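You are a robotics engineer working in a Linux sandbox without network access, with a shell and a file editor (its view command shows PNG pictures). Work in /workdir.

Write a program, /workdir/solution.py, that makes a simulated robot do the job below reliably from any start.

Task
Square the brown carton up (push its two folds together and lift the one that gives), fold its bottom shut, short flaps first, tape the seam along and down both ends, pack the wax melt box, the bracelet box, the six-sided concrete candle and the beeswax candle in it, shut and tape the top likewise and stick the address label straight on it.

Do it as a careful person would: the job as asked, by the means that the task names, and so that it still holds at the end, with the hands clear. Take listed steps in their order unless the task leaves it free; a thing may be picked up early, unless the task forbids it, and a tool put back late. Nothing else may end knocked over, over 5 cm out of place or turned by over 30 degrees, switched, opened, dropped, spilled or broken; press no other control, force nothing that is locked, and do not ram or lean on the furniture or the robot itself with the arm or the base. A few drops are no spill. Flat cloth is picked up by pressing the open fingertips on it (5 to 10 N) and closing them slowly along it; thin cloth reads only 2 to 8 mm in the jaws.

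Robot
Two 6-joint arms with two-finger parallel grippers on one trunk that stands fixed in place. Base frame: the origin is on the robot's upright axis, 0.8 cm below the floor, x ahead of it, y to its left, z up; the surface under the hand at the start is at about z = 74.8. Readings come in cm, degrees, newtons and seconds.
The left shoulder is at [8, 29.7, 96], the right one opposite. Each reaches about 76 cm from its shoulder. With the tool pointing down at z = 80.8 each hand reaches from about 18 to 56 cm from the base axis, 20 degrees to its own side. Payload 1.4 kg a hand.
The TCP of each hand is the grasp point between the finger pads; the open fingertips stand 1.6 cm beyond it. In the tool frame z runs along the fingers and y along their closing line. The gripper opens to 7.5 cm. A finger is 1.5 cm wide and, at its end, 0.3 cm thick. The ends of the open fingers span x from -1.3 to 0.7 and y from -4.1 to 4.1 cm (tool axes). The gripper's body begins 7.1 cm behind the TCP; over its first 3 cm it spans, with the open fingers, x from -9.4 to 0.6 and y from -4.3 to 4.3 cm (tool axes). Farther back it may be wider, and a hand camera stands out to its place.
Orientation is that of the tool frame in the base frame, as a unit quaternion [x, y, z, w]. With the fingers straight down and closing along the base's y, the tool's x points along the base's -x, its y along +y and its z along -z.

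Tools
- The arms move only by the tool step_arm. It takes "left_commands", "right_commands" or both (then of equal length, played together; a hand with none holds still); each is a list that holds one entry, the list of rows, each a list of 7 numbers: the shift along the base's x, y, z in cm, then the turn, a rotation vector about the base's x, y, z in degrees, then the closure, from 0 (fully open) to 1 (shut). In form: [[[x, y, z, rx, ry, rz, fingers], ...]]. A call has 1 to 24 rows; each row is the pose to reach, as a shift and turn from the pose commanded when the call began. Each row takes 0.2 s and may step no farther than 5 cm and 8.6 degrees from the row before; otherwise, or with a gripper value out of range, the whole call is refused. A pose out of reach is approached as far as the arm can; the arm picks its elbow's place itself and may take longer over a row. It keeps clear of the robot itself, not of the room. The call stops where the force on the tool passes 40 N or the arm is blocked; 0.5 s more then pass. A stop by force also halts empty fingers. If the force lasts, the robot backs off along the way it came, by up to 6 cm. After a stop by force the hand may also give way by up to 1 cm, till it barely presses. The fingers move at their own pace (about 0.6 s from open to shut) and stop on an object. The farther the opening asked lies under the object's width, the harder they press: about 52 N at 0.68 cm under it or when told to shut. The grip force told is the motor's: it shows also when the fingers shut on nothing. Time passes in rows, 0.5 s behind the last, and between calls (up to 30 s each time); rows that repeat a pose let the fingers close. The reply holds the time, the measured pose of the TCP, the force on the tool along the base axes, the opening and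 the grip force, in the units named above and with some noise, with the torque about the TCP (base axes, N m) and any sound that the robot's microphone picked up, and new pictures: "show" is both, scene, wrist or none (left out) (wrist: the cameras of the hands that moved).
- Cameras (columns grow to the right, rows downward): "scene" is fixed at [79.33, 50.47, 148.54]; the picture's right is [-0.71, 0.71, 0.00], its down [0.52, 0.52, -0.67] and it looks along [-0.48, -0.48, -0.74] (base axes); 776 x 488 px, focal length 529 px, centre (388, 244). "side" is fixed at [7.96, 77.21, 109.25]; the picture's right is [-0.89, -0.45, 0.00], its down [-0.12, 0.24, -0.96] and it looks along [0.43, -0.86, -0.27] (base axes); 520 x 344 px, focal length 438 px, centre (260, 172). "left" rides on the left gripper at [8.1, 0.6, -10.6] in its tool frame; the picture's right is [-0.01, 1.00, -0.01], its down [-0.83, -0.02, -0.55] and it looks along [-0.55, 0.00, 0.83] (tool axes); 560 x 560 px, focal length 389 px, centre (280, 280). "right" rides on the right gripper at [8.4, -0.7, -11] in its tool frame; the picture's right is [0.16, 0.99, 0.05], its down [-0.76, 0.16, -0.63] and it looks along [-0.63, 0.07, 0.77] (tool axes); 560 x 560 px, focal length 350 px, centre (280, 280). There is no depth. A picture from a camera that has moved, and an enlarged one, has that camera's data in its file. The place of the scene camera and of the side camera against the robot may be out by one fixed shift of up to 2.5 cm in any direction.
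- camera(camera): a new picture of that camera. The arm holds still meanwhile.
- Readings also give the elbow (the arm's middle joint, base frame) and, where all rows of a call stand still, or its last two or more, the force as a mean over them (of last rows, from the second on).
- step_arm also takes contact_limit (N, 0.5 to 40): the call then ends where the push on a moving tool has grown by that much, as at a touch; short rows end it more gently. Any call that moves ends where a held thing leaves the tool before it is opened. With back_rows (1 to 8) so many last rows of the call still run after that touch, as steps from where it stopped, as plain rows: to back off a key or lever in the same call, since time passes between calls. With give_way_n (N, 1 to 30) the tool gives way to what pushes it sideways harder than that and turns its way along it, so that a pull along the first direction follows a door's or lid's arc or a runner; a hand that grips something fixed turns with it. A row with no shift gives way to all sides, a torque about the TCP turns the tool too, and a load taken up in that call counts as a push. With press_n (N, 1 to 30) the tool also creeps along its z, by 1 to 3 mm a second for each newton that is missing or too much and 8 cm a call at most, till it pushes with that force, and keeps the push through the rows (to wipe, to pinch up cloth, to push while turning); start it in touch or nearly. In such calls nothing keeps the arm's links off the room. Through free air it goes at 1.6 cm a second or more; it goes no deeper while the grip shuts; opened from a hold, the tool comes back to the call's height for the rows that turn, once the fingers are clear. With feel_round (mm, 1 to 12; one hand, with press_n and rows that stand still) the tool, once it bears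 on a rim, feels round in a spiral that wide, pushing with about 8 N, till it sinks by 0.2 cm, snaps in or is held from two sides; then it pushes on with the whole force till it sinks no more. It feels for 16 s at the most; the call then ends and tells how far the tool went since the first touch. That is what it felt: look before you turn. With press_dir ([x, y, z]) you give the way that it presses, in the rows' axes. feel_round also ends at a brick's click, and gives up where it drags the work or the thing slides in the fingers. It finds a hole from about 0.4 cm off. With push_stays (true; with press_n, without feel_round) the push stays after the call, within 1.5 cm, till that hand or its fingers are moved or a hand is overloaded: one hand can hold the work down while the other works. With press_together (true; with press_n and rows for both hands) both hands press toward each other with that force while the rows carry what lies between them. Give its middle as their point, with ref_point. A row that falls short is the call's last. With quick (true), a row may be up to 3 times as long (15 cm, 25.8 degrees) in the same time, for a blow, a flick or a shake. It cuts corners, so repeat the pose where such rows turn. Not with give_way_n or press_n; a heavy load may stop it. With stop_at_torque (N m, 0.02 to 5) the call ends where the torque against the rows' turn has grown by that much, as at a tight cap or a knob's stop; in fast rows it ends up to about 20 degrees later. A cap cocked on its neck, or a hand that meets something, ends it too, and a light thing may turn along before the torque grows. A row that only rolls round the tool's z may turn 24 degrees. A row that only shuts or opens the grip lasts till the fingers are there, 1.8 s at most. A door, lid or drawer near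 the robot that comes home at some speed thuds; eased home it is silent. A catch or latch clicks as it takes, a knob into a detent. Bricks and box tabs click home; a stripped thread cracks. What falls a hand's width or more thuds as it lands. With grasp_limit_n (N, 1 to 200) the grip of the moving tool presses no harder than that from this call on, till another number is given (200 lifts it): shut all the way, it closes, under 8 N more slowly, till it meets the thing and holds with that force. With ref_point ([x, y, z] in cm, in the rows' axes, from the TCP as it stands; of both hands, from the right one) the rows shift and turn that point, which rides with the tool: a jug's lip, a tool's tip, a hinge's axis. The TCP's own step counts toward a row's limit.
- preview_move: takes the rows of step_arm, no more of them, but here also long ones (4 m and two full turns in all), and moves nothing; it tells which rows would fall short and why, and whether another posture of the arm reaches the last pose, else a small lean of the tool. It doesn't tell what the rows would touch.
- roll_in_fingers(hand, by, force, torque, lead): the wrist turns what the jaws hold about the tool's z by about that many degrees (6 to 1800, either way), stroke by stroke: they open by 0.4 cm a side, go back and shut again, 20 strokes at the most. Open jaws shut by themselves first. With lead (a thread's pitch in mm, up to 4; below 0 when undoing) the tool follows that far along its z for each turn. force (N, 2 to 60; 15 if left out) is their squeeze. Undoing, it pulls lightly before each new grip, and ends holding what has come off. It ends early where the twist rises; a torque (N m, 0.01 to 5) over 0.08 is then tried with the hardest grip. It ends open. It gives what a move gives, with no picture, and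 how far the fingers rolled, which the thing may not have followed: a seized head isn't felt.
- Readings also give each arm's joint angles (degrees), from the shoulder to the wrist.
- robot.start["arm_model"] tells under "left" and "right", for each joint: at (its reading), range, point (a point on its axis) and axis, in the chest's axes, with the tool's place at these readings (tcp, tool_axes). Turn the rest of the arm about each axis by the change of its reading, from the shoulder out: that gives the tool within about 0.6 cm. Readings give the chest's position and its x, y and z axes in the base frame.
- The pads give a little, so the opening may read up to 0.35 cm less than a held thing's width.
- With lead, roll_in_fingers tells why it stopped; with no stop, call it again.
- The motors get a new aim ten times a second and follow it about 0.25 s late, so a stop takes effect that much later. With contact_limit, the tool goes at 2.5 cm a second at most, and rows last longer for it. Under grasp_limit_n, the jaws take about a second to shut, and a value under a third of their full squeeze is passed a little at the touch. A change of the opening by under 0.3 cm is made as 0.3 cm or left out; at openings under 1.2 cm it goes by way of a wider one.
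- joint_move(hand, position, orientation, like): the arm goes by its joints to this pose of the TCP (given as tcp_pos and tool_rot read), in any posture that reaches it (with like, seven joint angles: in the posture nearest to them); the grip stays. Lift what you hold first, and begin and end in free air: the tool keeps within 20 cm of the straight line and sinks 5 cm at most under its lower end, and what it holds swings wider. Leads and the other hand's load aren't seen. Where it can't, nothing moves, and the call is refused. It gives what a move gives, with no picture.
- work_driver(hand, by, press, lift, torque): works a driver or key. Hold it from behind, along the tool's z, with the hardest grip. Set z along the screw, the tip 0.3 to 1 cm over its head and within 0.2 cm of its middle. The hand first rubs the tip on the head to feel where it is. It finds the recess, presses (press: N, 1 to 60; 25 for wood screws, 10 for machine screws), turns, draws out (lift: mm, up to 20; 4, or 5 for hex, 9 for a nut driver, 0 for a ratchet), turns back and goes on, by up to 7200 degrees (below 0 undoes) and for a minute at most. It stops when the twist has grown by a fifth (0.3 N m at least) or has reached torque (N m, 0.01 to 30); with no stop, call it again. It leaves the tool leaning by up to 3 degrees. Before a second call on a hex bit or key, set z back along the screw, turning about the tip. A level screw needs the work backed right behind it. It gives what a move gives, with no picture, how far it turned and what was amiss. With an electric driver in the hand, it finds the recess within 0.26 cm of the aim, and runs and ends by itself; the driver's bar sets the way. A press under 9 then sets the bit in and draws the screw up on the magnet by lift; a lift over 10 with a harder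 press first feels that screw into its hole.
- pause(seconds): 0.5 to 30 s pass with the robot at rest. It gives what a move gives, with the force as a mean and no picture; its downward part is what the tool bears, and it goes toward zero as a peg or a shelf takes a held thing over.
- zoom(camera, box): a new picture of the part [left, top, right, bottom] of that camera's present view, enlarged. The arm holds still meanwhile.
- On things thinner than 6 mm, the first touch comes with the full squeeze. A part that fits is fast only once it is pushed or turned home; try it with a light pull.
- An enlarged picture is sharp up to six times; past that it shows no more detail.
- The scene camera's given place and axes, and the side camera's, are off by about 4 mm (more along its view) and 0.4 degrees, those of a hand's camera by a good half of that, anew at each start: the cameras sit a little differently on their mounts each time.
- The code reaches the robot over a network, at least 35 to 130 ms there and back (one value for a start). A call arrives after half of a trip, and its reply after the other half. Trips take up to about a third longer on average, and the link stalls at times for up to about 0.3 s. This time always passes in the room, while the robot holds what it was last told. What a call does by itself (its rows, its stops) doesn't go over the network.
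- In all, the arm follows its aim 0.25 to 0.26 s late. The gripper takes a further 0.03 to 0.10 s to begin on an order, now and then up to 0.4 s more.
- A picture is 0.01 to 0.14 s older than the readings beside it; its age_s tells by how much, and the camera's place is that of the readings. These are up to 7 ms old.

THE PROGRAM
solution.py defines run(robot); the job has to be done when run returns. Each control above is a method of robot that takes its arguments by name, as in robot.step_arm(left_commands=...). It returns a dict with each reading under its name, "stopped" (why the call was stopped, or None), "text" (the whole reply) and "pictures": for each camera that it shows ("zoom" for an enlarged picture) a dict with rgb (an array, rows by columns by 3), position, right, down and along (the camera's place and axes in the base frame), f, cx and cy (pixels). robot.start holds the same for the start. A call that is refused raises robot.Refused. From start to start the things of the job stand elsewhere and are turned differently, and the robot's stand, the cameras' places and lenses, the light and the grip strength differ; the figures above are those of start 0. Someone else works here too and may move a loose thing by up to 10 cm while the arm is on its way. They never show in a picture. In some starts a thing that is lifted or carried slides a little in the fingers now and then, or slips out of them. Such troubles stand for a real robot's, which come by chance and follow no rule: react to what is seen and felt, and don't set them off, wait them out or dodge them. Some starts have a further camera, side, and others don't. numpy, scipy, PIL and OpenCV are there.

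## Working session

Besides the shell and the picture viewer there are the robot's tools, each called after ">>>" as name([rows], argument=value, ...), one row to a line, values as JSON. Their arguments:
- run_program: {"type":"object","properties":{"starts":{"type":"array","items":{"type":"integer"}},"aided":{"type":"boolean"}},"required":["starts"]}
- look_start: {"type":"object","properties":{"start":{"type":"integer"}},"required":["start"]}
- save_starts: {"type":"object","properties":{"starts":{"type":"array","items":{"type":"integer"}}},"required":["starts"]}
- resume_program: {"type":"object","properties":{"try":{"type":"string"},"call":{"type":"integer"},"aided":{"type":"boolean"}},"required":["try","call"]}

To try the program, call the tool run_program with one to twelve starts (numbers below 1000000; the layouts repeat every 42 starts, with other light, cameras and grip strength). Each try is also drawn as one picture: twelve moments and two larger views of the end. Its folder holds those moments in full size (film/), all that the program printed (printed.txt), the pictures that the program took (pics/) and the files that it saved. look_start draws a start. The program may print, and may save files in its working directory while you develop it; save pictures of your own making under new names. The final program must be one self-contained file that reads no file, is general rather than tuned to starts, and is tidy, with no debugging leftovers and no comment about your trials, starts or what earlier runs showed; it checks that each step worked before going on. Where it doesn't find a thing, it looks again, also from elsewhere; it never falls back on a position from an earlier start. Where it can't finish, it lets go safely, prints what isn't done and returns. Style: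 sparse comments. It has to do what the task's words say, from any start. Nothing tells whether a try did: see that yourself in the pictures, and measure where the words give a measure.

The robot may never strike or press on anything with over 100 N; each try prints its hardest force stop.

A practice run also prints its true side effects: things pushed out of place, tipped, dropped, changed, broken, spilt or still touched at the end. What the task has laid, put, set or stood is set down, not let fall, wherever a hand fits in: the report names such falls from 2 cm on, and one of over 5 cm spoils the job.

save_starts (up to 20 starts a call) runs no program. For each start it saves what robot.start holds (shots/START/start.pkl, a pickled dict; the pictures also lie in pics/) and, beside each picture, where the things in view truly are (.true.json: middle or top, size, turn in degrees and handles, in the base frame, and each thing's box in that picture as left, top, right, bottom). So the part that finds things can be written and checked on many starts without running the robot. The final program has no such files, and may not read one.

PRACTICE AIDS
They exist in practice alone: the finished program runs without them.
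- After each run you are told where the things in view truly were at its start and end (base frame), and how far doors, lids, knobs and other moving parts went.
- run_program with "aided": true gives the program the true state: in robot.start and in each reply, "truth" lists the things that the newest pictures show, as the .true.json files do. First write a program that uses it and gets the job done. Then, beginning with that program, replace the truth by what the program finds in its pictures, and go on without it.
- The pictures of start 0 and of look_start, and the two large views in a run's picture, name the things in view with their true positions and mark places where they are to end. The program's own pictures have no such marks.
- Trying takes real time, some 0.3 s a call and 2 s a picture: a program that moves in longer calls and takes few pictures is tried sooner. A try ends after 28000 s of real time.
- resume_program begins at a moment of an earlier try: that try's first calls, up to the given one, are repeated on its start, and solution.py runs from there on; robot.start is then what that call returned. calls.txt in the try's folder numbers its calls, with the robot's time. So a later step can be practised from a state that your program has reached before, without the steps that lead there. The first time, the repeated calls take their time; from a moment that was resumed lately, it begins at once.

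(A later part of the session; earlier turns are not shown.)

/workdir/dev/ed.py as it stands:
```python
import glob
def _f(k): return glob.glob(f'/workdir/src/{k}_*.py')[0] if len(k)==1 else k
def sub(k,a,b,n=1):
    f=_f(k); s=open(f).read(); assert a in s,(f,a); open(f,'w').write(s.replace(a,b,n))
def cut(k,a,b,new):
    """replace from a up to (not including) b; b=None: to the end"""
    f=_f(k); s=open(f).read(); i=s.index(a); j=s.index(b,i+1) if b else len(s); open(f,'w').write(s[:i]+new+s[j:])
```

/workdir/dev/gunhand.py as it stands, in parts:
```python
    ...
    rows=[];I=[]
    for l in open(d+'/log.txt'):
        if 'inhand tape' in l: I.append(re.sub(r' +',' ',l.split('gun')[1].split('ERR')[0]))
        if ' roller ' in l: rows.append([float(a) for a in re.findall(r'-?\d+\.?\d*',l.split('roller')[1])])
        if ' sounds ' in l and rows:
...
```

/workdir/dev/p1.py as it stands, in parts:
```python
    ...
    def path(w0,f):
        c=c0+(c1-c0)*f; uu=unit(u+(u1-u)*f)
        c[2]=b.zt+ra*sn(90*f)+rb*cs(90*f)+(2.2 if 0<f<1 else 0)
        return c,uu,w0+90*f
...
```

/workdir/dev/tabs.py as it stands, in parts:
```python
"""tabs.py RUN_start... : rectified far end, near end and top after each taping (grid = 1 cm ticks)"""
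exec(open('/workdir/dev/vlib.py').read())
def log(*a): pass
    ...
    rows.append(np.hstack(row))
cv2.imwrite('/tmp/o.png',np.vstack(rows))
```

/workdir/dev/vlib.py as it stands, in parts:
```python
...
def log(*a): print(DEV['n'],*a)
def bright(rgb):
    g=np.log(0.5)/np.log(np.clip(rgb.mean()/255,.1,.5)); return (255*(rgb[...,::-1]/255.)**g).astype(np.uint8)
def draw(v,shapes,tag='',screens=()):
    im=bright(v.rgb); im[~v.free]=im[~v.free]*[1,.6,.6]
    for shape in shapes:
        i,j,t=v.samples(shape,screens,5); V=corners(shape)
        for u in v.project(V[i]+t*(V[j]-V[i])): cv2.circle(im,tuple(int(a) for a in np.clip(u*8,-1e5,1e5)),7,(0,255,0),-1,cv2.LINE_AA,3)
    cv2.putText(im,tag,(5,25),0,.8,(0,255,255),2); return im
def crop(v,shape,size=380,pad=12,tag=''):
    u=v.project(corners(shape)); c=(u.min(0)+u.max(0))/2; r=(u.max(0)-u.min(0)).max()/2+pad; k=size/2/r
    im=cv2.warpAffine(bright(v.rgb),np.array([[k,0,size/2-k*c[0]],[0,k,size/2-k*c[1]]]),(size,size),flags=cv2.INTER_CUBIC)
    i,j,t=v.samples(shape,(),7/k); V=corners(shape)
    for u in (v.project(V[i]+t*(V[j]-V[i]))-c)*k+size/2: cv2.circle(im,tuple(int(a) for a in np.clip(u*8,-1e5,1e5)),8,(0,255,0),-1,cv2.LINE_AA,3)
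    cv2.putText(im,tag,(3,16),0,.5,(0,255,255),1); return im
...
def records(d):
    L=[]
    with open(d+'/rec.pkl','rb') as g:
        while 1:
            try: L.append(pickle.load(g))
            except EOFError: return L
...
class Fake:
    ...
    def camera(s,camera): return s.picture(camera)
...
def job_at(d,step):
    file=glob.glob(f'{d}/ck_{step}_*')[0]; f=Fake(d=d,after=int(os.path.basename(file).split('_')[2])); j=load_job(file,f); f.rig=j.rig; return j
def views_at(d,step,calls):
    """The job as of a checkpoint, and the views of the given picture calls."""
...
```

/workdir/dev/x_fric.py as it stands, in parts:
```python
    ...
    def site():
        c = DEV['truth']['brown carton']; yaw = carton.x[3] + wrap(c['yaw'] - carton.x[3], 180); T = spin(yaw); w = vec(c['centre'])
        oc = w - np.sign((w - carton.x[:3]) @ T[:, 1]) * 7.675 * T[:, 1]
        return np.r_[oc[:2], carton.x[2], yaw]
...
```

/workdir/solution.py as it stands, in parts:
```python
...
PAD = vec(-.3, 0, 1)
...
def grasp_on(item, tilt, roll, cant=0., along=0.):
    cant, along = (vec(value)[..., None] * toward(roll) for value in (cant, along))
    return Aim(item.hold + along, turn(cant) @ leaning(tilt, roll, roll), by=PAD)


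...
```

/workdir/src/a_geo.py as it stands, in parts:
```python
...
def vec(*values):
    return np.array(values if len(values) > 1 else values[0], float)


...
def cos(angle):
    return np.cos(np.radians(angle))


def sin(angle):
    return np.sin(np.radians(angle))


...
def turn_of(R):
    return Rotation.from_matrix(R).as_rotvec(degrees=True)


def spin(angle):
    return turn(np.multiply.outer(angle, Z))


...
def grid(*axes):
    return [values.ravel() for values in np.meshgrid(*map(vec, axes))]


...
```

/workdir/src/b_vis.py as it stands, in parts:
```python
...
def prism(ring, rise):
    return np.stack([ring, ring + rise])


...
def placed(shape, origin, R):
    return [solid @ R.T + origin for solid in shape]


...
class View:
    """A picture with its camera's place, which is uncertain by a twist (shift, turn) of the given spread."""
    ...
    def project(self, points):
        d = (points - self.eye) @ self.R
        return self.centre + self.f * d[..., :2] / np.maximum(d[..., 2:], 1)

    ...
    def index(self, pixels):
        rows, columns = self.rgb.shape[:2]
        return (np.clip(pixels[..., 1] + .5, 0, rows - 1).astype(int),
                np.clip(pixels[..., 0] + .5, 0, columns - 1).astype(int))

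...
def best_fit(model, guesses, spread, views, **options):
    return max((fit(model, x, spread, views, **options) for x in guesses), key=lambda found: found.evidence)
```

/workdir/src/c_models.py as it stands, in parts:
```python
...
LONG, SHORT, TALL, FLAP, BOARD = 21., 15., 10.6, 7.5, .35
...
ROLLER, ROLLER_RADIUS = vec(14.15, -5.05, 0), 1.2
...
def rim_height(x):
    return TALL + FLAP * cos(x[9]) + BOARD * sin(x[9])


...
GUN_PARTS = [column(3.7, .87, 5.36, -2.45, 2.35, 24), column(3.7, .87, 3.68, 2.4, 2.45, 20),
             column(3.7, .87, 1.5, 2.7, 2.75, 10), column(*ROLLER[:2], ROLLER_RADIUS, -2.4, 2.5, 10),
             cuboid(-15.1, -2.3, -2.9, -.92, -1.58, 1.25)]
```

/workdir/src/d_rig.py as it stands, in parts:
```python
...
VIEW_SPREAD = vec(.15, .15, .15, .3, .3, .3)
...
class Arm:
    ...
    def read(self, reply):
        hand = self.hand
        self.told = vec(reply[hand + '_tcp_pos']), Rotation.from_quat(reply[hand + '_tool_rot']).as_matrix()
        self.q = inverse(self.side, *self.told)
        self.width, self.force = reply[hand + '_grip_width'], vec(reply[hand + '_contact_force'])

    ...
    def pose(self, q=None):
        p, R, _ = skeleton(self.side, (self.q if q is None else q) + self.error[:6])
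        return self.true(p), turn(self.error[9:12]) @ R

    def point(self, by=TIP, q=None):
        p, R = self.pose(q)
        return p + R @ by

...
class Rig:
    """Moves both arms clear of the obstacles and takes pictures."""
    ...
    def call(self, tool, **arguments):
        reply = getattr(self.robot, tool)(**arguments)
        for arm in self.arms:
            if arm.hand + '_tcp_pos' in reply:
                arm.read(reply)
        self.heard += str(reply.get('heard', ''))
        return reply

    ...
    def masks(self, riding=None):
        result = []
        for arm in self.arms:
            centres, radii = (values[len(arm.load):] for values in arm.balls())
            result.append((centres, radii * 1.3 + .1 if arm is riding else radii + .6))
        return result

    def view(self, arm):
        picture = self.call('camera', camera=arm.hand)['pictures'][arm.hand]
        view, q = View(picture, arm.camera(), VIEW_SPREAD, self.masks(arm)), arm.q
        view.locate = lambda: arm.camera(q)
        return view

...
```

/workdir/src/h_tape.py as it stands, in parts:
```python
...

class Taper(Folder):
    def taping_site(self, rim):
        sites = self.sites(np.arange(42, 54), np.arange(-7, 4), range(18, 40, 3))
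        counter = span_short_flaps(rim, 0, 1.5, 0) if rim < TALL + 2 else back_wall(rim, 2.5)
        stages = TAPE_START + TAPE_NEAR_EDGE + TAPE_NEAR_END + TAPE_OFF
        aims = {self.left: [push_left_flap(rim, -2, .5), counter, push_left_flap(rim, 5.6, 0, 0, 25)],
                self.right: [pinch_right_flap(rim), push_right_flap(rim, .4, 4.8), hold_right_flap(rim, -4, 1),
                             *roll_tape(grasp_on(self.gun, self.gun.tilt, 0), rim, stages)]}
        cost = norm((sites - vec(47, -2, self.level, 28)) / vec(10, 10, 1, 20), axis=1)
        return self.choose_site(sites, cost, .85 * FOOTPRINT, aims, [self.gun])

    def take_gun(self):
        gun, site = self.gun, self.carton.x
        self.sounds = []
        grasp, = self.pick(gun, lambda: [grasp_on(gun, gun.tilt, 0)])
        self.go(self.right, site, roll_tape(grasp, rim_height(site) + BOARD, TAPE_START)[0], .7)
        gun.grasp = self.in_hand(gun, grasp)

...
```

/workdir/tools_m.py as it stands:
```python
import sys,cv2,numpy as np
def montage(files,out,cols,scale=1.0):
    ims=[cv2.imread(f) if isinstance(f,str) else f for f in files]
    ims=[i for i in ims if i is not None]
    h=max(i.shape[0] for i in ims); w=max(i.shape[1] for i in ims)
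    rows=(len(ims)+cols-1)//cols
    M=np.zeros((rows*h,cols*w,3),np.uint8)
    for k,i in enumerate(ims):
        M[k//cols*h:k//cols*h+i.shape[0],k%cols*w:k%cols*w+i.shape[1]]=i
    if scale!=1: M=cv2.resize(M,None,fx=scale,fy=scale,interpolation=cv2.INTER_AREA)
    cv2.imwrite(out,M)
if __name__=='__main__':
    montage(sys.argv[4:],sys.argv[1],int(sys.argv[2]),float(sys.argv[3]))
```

```bash
cd /workdir && sed -n '/^def views_at/,$p' dev/vlib.py; sed -n 1,135p src/b_vis.py; grep -n "class Gun" -A22 src/e_survey.py
```

```text
def views_at(d,step,calls):
    """The job as of a checkpoint, and the views of the given picture calls."""
    j=job_at(d,step); V=[]; R=records(d)
    for c in calls:
        for n,tool,k,x in R:
            if n<c:
                for a in j.rig.arms:
                    if a.hand+'_tcp_pos' in x: a.read(x)
        j.rig.robot.L=[x for x in R if x[0]>=c]; n,tool,k,x=j.rig.robot.L[0]
        V.append(j.rig.scene(vec(45,0,80),20) if tool=='zoom' else j.rig.view(getattr(j,k['camera'])))
    return j,V


# ---------------------------------------------------------------- shapes
# A shape is a list of convex prisms, each given as its two rings of corners.

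def prism(ring, rise):
    return np.stack([ring, ring + rise])


def block(corner, a, b, c):
    return prism(vec(corner, corner + a, corner + a + b, corner + b), c)


def cuboid(x0, x1, y0, y1, z0, z1):
    return block(vec(x0, y0, z0), (x1 - x0) * X, (y1 - y0) * Y, (z1 - z0) * Z)


def column(x, y, radius, z0, z1, sides=20):
    return prism(vec(x, y, z0) + radius * toward(np.arange(sides) * 360 / sides), (z1 - z0) * Z)


def placed(shape, origin, R):
    return [solid @ R.T + origin for solid in shape]


def planes(solid):
    """Outward normals and offsets of the side faces, then of both ends."""
    low, high = solid
    sides = np.roll(low, -1, 0) - low
    end = np.cross(sides[0], sides[1])
    normals = unit(np.vstack([np.cross(sides, high - low), end, end]))
    anchors = np.vstack([low, low[0], high[0]])
    normals *= np.sign(dot(normals, anchors - solid.mean((0, 1))))[:, None]
    return normals, dot(normals, anchors)


def hidden(points, eye, shape):
    rays = eye - points
    covered = np.zeros(len(points), bool)
    for solid in shape:
        normals, offsets = planes(solid)
        rate = rays @ normals.T + 1e-12
        t = (offsets - .02 - points @ normals.T) / rate
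        covered |= np.where(rate < 0, t, 0).max(1) < np.where(rate > 0, t, 1).min(1)
    return covered


def clearance(centres, radii, shape, most=4.):
    """The gap between each set of spheres and a shape, as far as it is under the most."""
    gaps = np.full(centres.shape[:-1], most + 9)
    for solid in shape:
        low, high = solid.min((0, 1)), solid.max((0, 1))
        near = (abs(centres - (low + high) / 2) - (high - low) / 2).max(-1) < radii + most
        if near.any():
            normals, offsets = planes(solid)
            beyond = centres[near] @ normals.T - offsets
            side, end = beyond[:, :-2].max(1), beyond[:, -2:].max(1)
            gaps[near] = np.minimum(gaps[near], np.where(np.minimum(side, end) > 0, np.hypot(side, end), beyond.max(1)))
    return np.minimum((gaps - radii).min(-1), most)


def corners(shape):
    return np.vstack([solid.reshape(-1, 3) for solid in shape])


def outline(shape, eye, spacing, screens=()):
    """Samples on the edges seen from the eye, as corner, corner and fraction between them."""
    pairs, base = [], 0
    for solid in shape:
        n = solid.shape[1]
        normals, offsets = planes(solid)
        seen = normals @ eye > offsets
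        sides, before = seen[:n], np.roll(seen[:n], 1)
        k = base + np.arange(n)
        ring = np.c_[k, np.roll(k, -1)]
        pairs.append(ring[sides | seen[n + 1]] + n)
        if norm(solid[1, 0] - solid[0, 0]) > .1:
            pairs += [ring[sides | seen[n]], np.c_[k, k + n][sides ^ before if n > 8 else sides | before]]
        base += 2 * n
    i, j = np.vstack(pairs).T
    V = corners(shape)
    counts = np.round(norm(V[i] - V[j], axis=1) / spacing + .1).astype(int)
    t = np.concatenate([(np.arange(n) + .5) / max(n, 1) for n in counts])[:, None]
    i, j = np.repeat(i, counts), np.repeat(j, counts)
    keep = ~hidden(V[i] + t * (V[j] - V[i]), eye, [*shape, *screens])
    return i[keep], j[keep], t[keep]


# ---------------------------------------------------------------- pictures

BINS = 16
Fit = namedtuple('Fit', 'evidence x places')


def edge_maps(rgb):
    """Strength (0 to 1) of straight edges at each pixel, for each direction."""
    r, g, b = cv2.split(cv2.GaussianBlur(np.log(rgb.astype(np.float32) + 12), (0, 0), .8))
    image = cv2.merge([(r + g + b) / 3, 1.5 * (r - g), g - b])
    dx, dy = (cv2.Sobel(image, -1, *order, scale=1 / 8) for order in ((1, 0), (0, 1)))
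    v, u = np.mgrid[-5:6, -5:6]
    maps = []
    for angle in np.arange(BINS) * 180 / BINS:
        c, s = float(cos(angle)), float(sin(angle))
        line = np.maximum(0, 1 - abs(v * c - u * s)) * (abs(u * c + v * s) < 5.6)
        across = cv2.filter2D(dy * c - dx * s, -1, line / line.sum())
        sharp = across * (across - cv2.GaussianBlur(across, (0, 0), 2.5))
        maps.append(cv2.transform(sharp, np.ones((1, 3), np.float32)))
    maps = np.maximum(maps, 0)
    grain = 8 * float(np.median(maps[:, ::8, ::8])) + 3e-5
    peak = cv2.dilate(maps.max(0), np.ones((3, 3)))
    return maps / (.93 * peak + .07 * cv2.dilate(peak, np.ones((9, 9))) + grain)


def twisted(place, twist):
    return place[0] + twist[:3], turn(twist[3:]) @ place[1]


class View:
    """A picture with its camera's place, which is uncertain by a twist (shift, turn) of the given spread."""

    def __init__(self, picture, place, spread, balls):
        self.rgb, self.f = picture['rgb'], picture['f']
        self.centre = vec(picture['cx'], picture['cy']) - .5
        self.spread, self.blurred = spread, {}
        self.put(place)
        free = np.zeros(self.rgb.shape[:2], np.uint8)
        free[3:-3, 3:-3] = 1
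        for centres, radii in balls:
            for d, radius in zip((centres - self.eye) @ self.R, radii):
                if d[2] > radius / 2 + .5:
                    u, v = np.clip(self.centre + self.f * d[:2] / d[2], -9999, 9999).astype(int)
                    cv2.circle(free, (int(u), int(v)), int(self.f * radius / d[2]), 0, -1)
        self.free = free > 0
        self.edges = np.uint8(255 * edge_maps(self.rgb)) * free

87:class Gun(Thing):
88-    side, squeeze, weight, tilt, foot = -1, 200, 4., 43, 2.9
89-    period, span, height, hold = 360, 2., 5.7, vec(-5.1, -1.9, -1.2)
90-    discs = vec((-14, -1.9, 2), (-10, -1.9, 2.5), (-5, -1.9, 2.5), (3.7, .9, 5.4), (9, -3, 3), (13.5, -4, 2.5))
91-
92-    def __init__(self, place):
93-        super().__init__('tape gun', partial(rigid, GUN_PARTS), (*place + self.foot * Z, 0, 0, 0, 1),
94-                         (1.5, 1.5, 0, 6, 0, 0, 0), range(-108, 109, 12))
95-
96-
97-class Bench:
98-    """What stands where, as the cameras tell it."""
99-
100-    def __init__(self, robot):
101-        self.rig = Rig(robot, self.obstacles)
102-        self.left, self.right = self.rig.arms
103-        self.level, self.things = TABLE_LEVEL, []
104-        self.fixed = [cuboid(14, 120, -90, 90, 60, TABLE_LEVEL + 11), cuboid(62, 120, -50, 50, 60, TABLE_LEVEL + 30)]
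105-
106-    def obstacles(self, *but):
107-        return self.fixed + self.screens(*but)
108-
109-    def screens(self, *but):
```

```bash
cd /workdir && cat > /tmp/v.py <<'E'
exec(open('/workdir/dev/vlib.py').read())
import re
out=[];H=[]
for d in sorted(glob.glob('/workdir/runs/081_start*')):
    text=open(d+'/log.txt').read().splitlines()
    for step in (7,14):
        f=glob.glob(f'{d}/ck_{step}_*')
        if not f: continue
        n=int(os.path.basename(f[0]).split('_')[2])
        j,(v,)=views_at(d,step,[n-2])
        rows=np.array([[float(a) for a in re.findall(r'-?\d+\.?\d*',l.split('roller')[1])] for l in text if ' roller ' in l and n<int(l.split()[0])<n+34])
        x=j.carton.x; top=rim_height(x)+BOARD
        xs,ys=np.arange(0,13,.1),np.arange(9,-9,-.1)
        P=np.stack([*np.meshgrid(xs,ys),np.full((len(ys),len(xs)),top)],-1).reshape(-1,3)@spin(x[3]).T+x[:3]
        u=v.project(P).reshape(len(ys),len(xs),2).astype(np.float32)
        im=cv2.remap(bright(v.rgb),u[...,0],u[...,1],cv2.INTER_LINEAR); im[90,::4]=(0,255,0); im[::4,105]=(0,255,0)
        g=grasp_on(j.gun,j.gun.tilt,0); R=j.right.pose()[1]@g.R.T; o=j.right.point(PAD)-R@g.point
        a=cv2.resize(draw(v,[placed(GUN_PARTS,o,R)])[60:450,130:480],(162,180),interpolation=cv2.INTER_AREA)
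        im=cv2.resize(np.hstack([im,a]),None,fx=1.6,fy=1.6)
        cv2.putText(im,'%s/%d dy %.1f %.1f'%(d[-2:],step,rows[0,5]-rows[0,1],rows[12,5]-rows[12,1]),(3,16),0,.6,(0,0,255),2)
        out.append(im)
while len(out)%3: out.append(0*out[0])
cv2.imwrite('/tmp/o.png',np.vstack([np.hstack(out[i:i+3]) for i in range(0,len(out),3)]))
E
python3 /tmp/v.py
```

```text
(no output)
```

View /tmp/o.png

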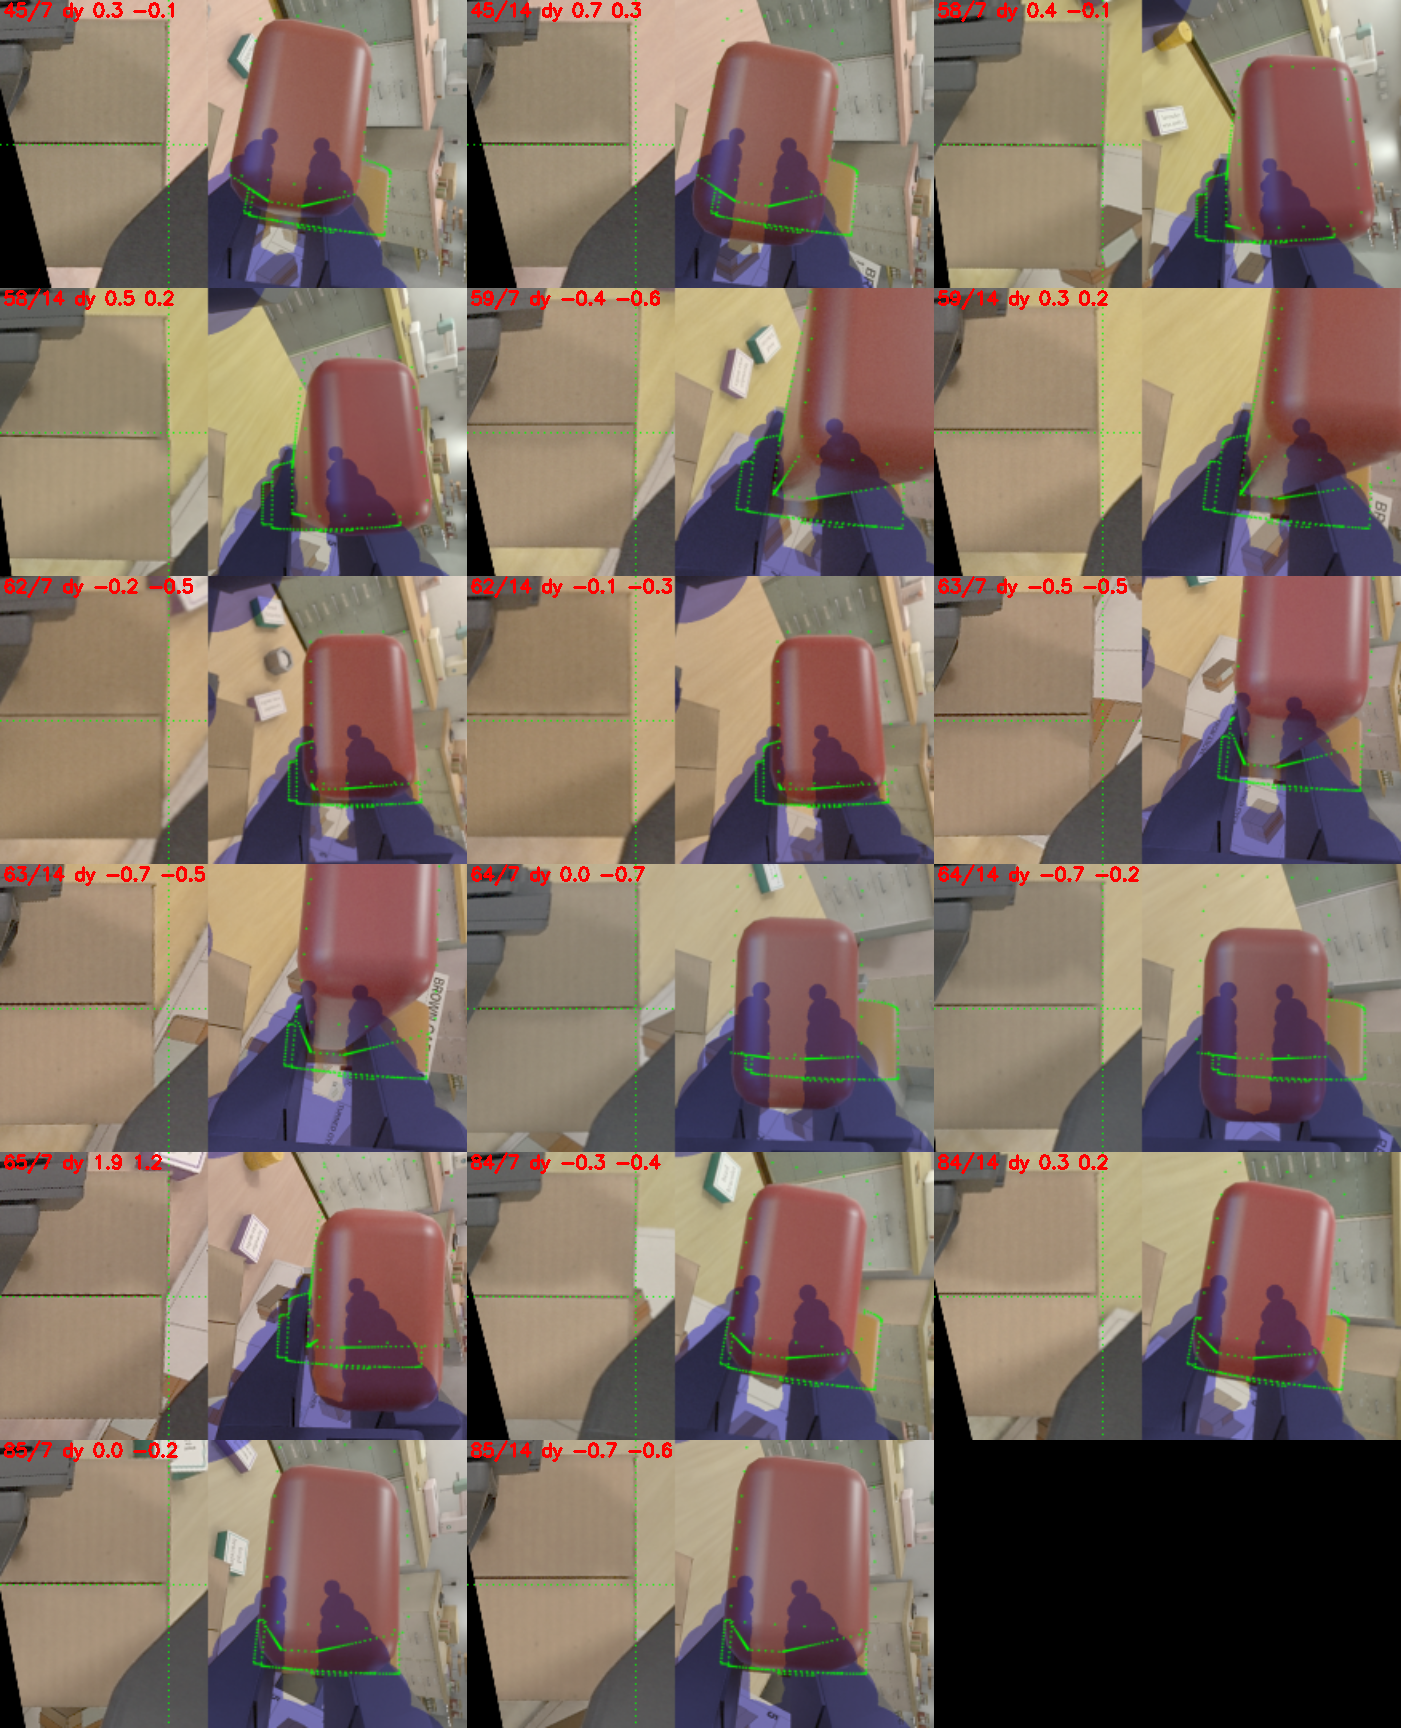

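```bash
cd /workdir && sed -n 135,273p src/b_vis.py; grep -n "def rigid" -A6 src/*.py
```

```text
    def put(self, place):
        self.place = self.eye, self.R = place

    def twist(self, twist):
        self.eye, self.R = twisted(self.place, twist)

    def project(self, points):
        d = (points - self.eye) @ self.R
        return self.centre + self.f * d[..., :2] / np.maximum(d[..., 2:], 1)

    def ground(self, pixels, z):
        """Where the rays through the pixels meet the level z."""
        rays = (pixels - self.centre) / self.f @ self.R[:, :2].T + self.R[:, 2]
        return self.eye + rays * (z - self.eye[2]) / np.minimum(rays[..., 2:], -1e-3)

    def scale(self, point):
        return self.f / max(norm(point - self.eye), 1)

    def index(self, pixels):
        rows, columns = self.rgb.shape[:2]
        return (np.clip(pixels[..., 1] + .5, 0, rows - 1).astype(int),
                np.clip(pixels[..., 0] + .5, 0, columns - 1).astype(int))

    def strokes(self, points, directions):
        """Pixel, normal and direction bin of short pieces of edge."""
        pixels = self.project(points)
        angle = heading(self.project(points + .1 * unit(directions)) - pixels)
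        return pixels, toward(angle + 90)[..., :2], np.round(angle * BINS / 180).astype(int) % BINS

    def samples(self, shape, screens=(), pixels=9):
        spacing = max(pixels / self.scale(shape[0].mean((0, 1))), .4)
        return outline(shape, self.eye, spacing, screens)

    def rough_support(self, shape, shifts, step):
        """Tolerant edge evidence for the shape under each of many shifts."""
        V = corners(shape)
        if not self.free[self.index(self.project(V[::3] + shifts[::7, None]))].any():
            return np.zeros(len(shifts))
        i, j, t = self.samples(shape, pixels=14)
        points = V[i] + t * (V[j] - V[i])
        bins = self.strokes(points, V[j] - V[i])[2]
        cell = int(np.clip(step * self.scale(V.mean(0)) / 3 + 1, 2, 6))
        if cell not in self.blurred:
            size = (3 * cell - 1 | 1,) * 2
            maps = vec([cv2.blur(cv2.dilate(e, np.ones(size)), size)[::cell, ::cell] for e in self.edges]) / 255
            self.blurred[cell] = np.float16((maps - .7 * maps.mean(0) - .1) * self.free[::cell, ::cell])
        rows, columns = self.index(self.project(points + shifts[:, None]) + (cell - 1) / 2)
        return self.blurred[cell][bins, rows // cell, columns // cell].sum(1, float)

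    def support(self, shape, screens=()):
        """Edge strength found on each visible piece of the shape's outline."""
        i, j, t = self.samples(shape, screens)
        V = corners(shape)
        pixels, normals, bins = self.strokes(V[i] + t * (V[j] - V[i]), V[j] - V[i])
        near = pixels[:, None] + normals[:, None] * np.linspace(-1.2, 1.2, 3)[:, None]
        return self.edges[(bins[:, None], *self.index(near))].max(1, initial=0)[self.free[self.index(pixels)]] / 255

    def pulls(self, V, dV, samples, window):
        """Weighted equations that draw an outline to the edges within about window cm of it."""
        i, j, t = samples
        points = V[i] + t * (V[j] - V[i])
        pixels, normals, bins = self.strokes(points, V[j] - V[i])
        scale = self.scale(V.mean(0))
        width = max(window * scale, 1.3)
        steps = np.arange(-int(2.5 * width), int(2.5 * width) + 1)
        near = self.index(pixels[:, None] + normals[:, None] * steps[:, None])
        votes = (self.edges[(bins[:, None], *near)] / 255) ** 2 * np.exp(-.5 * (steps / width) ** 2)
        mass = votes.sum(1) + 1e-9
        offset = votes @ steps / mass
        weight = np.sqrt(mass / (mass + .4) * self.free[self.index(pixels)]) / np.hypot(.25 * scale, width)
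        slope = np.stack([dot(self.project(points + .01 * e) - pixels, normals) * 100 for e in np.eye(3)], -1)
        by_shape = dot(dV[:, i] + t * (dV[:, j] - dV[:, i]), slope).T
        by_twist = -np.c_[slope, np.radians(np.cross(points - self.eye, slope))]
        return by_shape * weight[:, None], by_twist * weight[:, None], offset * weight


def evidence(shape, views, screens=(), unseen=0.):
    """Mean edge strength on the outline, drawn toward a set value where little of it is in view."""
    support = np.concatenate([view.support(shape, screens) for view in views])
    return (support.sum() + 10 * unseen) / (len(support) + 10)


def search(model, guess, reach, yaws, views, step=1., count=4):
    """The best few placements (x, y and yaw) of a model within reach of the guess."""
    tiles = np.ceil(np.broadcast_to(reach, 2) / 7).astype(int)
    half = reach / tiles
    shifts = vec([(x, y, 0) for x in np.arange(-half[0], half[0], step) for y in np.arange(-half[1], half[1], step)])
    found = []
    for tile in np.ndindex(*tiles):
        for yaw in yaws:
            x = vec(guess)
            x[:2] += (2 * vec(tile) + 1 - tiles) * half + step / 2
            x[3] += yaw
            shape = model(x)
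            scores = sum(view.rough_support(shape, shifts, step) for view in views)
            x[:3] += shifts[scores.argmax()]
            found.append((scores.max(), x))
    for view in views:
        view.blurred.clear()
    best = []
    for _, x in sorted(found, key=lambda item: -item[0]):
        if len(best) < count and all(norm(x[:2] - other[:2]) > 2 * step or abs(x[3] - other[3]) > 25 for other in best):
            best.append(x)
    return best


def fit(model, guess, spread, views, window=1., screens=(), slack=1.):
    """Refines a model's parameters together with the places of the cameras."""
    free = np.diag(vec(spread))[np.flatnonzero(spread)]
    n = len(free)
    state = np.zeros(n + 6 * len(views))
    for width in np.geomspace(window, .1, 5):
        x = guess + state[:n] @ free
        shape = model(x)
        V = corners(shape)
        dV = vec([100 * (corners(model(x + .01 * d)) - V) for d in free]).reshape(n, len(V), 3)
        samples = [view.samples(shape, screens) for view in views]
        for _ in range(3):
            H, g = np.eye(len(state)), -state
            for k, view in enumerate(views):
                by_shape, by_twist, offsets = view.pulls(V, dV, samples[k], width)
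                J = np.zeros((len(offsets), len(state)))
                J[:, :n], J[:, n + 6 * k:n + 6 * k + 6] = by_shape, by_twist * view.spread * slack
                H, g = H + J.T @ J, g + J.T @ offsets
            change = np.linalg.solve(H, g)
            state += change
            V = V + np.tensordot(change[:n], dV, 1)
            for view, twist in zip(views, state[n:].reshape(-1, 6)):
                view.twist(view.spread * slack * twist)
    x = guess + state[:n] @ free
    result = Fit(evidence(model(x), views, screens), x, [(view.eye, view.R) for view in views])
    for view in views:
        view.put(view.place)
    return result


def best_fit(model, guesses, spread, views, **options):
    return max((fit(model, x, spread, views, **options) for x in guesses), key=lambda found: found.evidence)
src/c_models.py:37:def rigid(parts, x):
src/c_models.py-38-    """Goes on with pitch, roll and scale."""
src/c_models.py-39-    return placed(parts, x[:3], attitude(x) * x[6])
src/c_models.py-40-
src/c_models.py-41-
src/c_models.py-42-def lying_carton(x):
src/c_models.py-43-    """By the wall that it lies on, heading from the left fold to the right one, and its corner angle."""
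```

```bash
cd /workdir && cat > /tmp/e.py <<'E'
exec(open('/workdir/dev/ed.py').read())
f='/workdir/src/c_models.py'; s=open(f).read()
s+='''HANDLE_END = prism(vec([vec(-14.95, -1.9 + .55 * np.sign(cos(a)), 1.05 * np.sign(sin(a))) + .45 * vec(0, cos(a), sin(a))
                        for a in np.add.outer(range(0, 360, 90), (1, 45, 89)).flat]), .01 * X)
'''
open(f,'w').write(s)
sub('d','''    def view(self, arm):
        picture = self.call('camera', camera=arm.hand)['pictures'][arm.hand]
        view, q = View(picture, arm.camera(), VIEW_SPREAD, self.masks(arm)), arm.q''','''    def view(self, arm, masked=True):
        picture = self.call('camera', camera=arm.hand)['pictures'][arm.hand]
        view, q = View(picture, arm.camera(), VIEW_SPREAD, self.masks(arm) if masked else []), arm.q''')
sub('h','''class Taper(Folder):
''','''def seam_offset(view, site, top, start, end):
    """How far to the left of the site's middle the dark line between the long flaps shows, or 0 if it doesn't."""
    across = np.arange(-2.5, 2.51, .05)
    pixels = view.project(np.stack(np.meshgrid(np.arange(start, end, .1), across, top), -1)[:, :, 0] @ spin(site[3]).T + site[:3])
    light = np.median(np.log(view.rgb[view.index(pixels)].sum(-1) + 30.), axis=1)
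    dip = np.convolve(np.minimum(light[:-14], light[14:]) - light[7:-7], np.ones(3) / 3, 'same')
    log('seam', across[7 + dip.argmax()].round(2), dip.max().round(2), np.sort(dip[abs(np.arange(len(dip)) - dip.argmax()) > 6])[-1].round(2))
    return across[7 + dip.argmax()] * (dip.max() > .03)


class Taper(Folder):
''')
sub('h','''    def take_gun(self):
''','''    def handle_rise(self, view, grasp):
        """How far above its place in the grasp the end of the gun's handle shows in the hand's view."""
        R = self.right.pose()[1] @ grasp.R.T

        def model(x):
            return placed([HANDLE_END + x - grasp.point], self.right.point(PAD), R)

        guesses = np.stack(grid((-.5, .3), [0], np.arange(-1, 2.6, .5)), -1)
        found = best_fit(model, guesses, (.5, .3, 1), [view], window=.25, slack=0)
        log('handle', round(found.evidence, 2), found.x.round(2))
        return found.x[2] if found.evidence > .4 else np.nan

    def take_gun(self):
''')
E
python3 /tmp/e.py; cat > /tmp/v.py <<'E'
exec(open('/workdir/dev/vlib.py').read())
import re
out=[];LG=[]
def log(*a): LG.append(a)
Rig.masks=lambda s,r=None:[]
for d in sorted(glob.glob('/workdir/runs/08[01]_start*')):
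    text=open(d+'/log.txt').read().splitlines()
    for step in (7,14):
        f=glob.glob(f'{d}/ck_{step}_*')
        if not f: continue
        n=int(os.path.basename(f[0]).split('_')[2])
        j,(v,)=views_at(d,step,[n-2])
        rows=np.array([[float(a) for a in re.findall(r'-?\d+\.?\d*',l.split('roller')[1])] for l in text if ' roller ' in l and n<int(l.split()[0])<n+34])
        x=j.carton.x; top=rim_height(x)+BOARD
        s=seam_offset(v,x,top,5,9.5); ls=LG[-1]
        g=grasp_on(j.gun,j.gun.tilt,0); j.handle_rise(v,g); t=LG[-1][2]
        by=lambda g: PAD+(ROLLER-g.point)@g.R
        old=((j.right.point(by(j.gun.grasp))-j.right.point(by(g)))@spin(x[3]))[1]
        R=j.right.pose()[1]@g.R.T
        out.append(crop(v,placed([HANDLE_END+t-g.point],j.right.point(PAD),R),200,20,d[-2:]+'/%d'%step))
        nt=[int(l.split()[0]) for l in text if ' take:' in l and int(l.split()[0])<n][-1]
        j.right.read([r for r in records(d) if r[0]==nt][0][3]); S=spin(j.gun.x[3]); pt=(j.right.point(PAD)-j.gun.x[:3])@S-g.point; w=turn_of(S.T@j.right.pose()[1]@g.R.T)
        print(d[-11:].replace('_start','#'),step,'seam',*ls[1:],'handle',*LG[-1][1:],'grasp',pt.round(1),w.round(1),'dy(nom) %.1f %.1f'%(rows[0,5]-rows[0,1]+old,rows[12,5]-rows[12,1]+old),'res %.1f'%(rows[12,5]-rows[12,1]+old+s))
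while len(out)%7: out.append(0*out[0])
cv2.imwrite('/tmp/o.png',np.vstack([np.hstack(out[i:i+7]) for i in range(0,len(out),7)]))
E
python3 /tmp/v.py | sed 's/  */ /g; s/\[ /[/g; s/ \]/]/g; s/ 0\./ ./g; s/-0\./-./g'
```

```text
Traceback (most recent call last):
  File "/tmp/v.py", line 16, in <module>
    g=grasp_on(j.gun,j.gun.tilt,0); j.handle_rise(v,g); t=LG[-1][2]
                                    ~~~~~~~~~~~~~^^^^^
  File "/workdir/src/h_tape.py", line 57, in handle_rise
    found = best_fit(model, guesses, (.5, .3, 1), [view], window=.25, slack=0)
  File "/workdir/src/b_vis.py", line 273, in best_fit
    return max((fit(model, x, spread, views, **options) for x in guesses), key=lambda found: found.evidence)
  File "/workdir/src/b_vis.py", line 273, in <genexpr>
    return max((fit(model, x, spread, views, **options) for x in guesses), key=lambda found: found.evidence)
                ~~~^^^^^^^^^^^^^^^^^^^^^^^^^^^^^^^^^^^^
  File "/workdir/src/b_vis.py", line 252, in fit
    samples = [view.samples(shape, screens) for view in views]
               ~~~~~~~~~~~~^^^^^^^^^^^^^^^^
  File "/workdir/src/b_vis.py", line 167, in samples
    return outline(shape, self.eye, spacing, screens)
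  File "/workdir/src/b_vis.py", line 83, in outline
    t = np.concatenate([(np.arange(n) + .5) / max(n, 1) for n in counts])[:, None]
        ~~~~~~~~~~~~~~^^^^^^^^^^^^^^^^^^^^^^^^^^^^^^^^^^^^^^^^^^^^^^^^^^^
ValueError: need at least one array to concatenate
```

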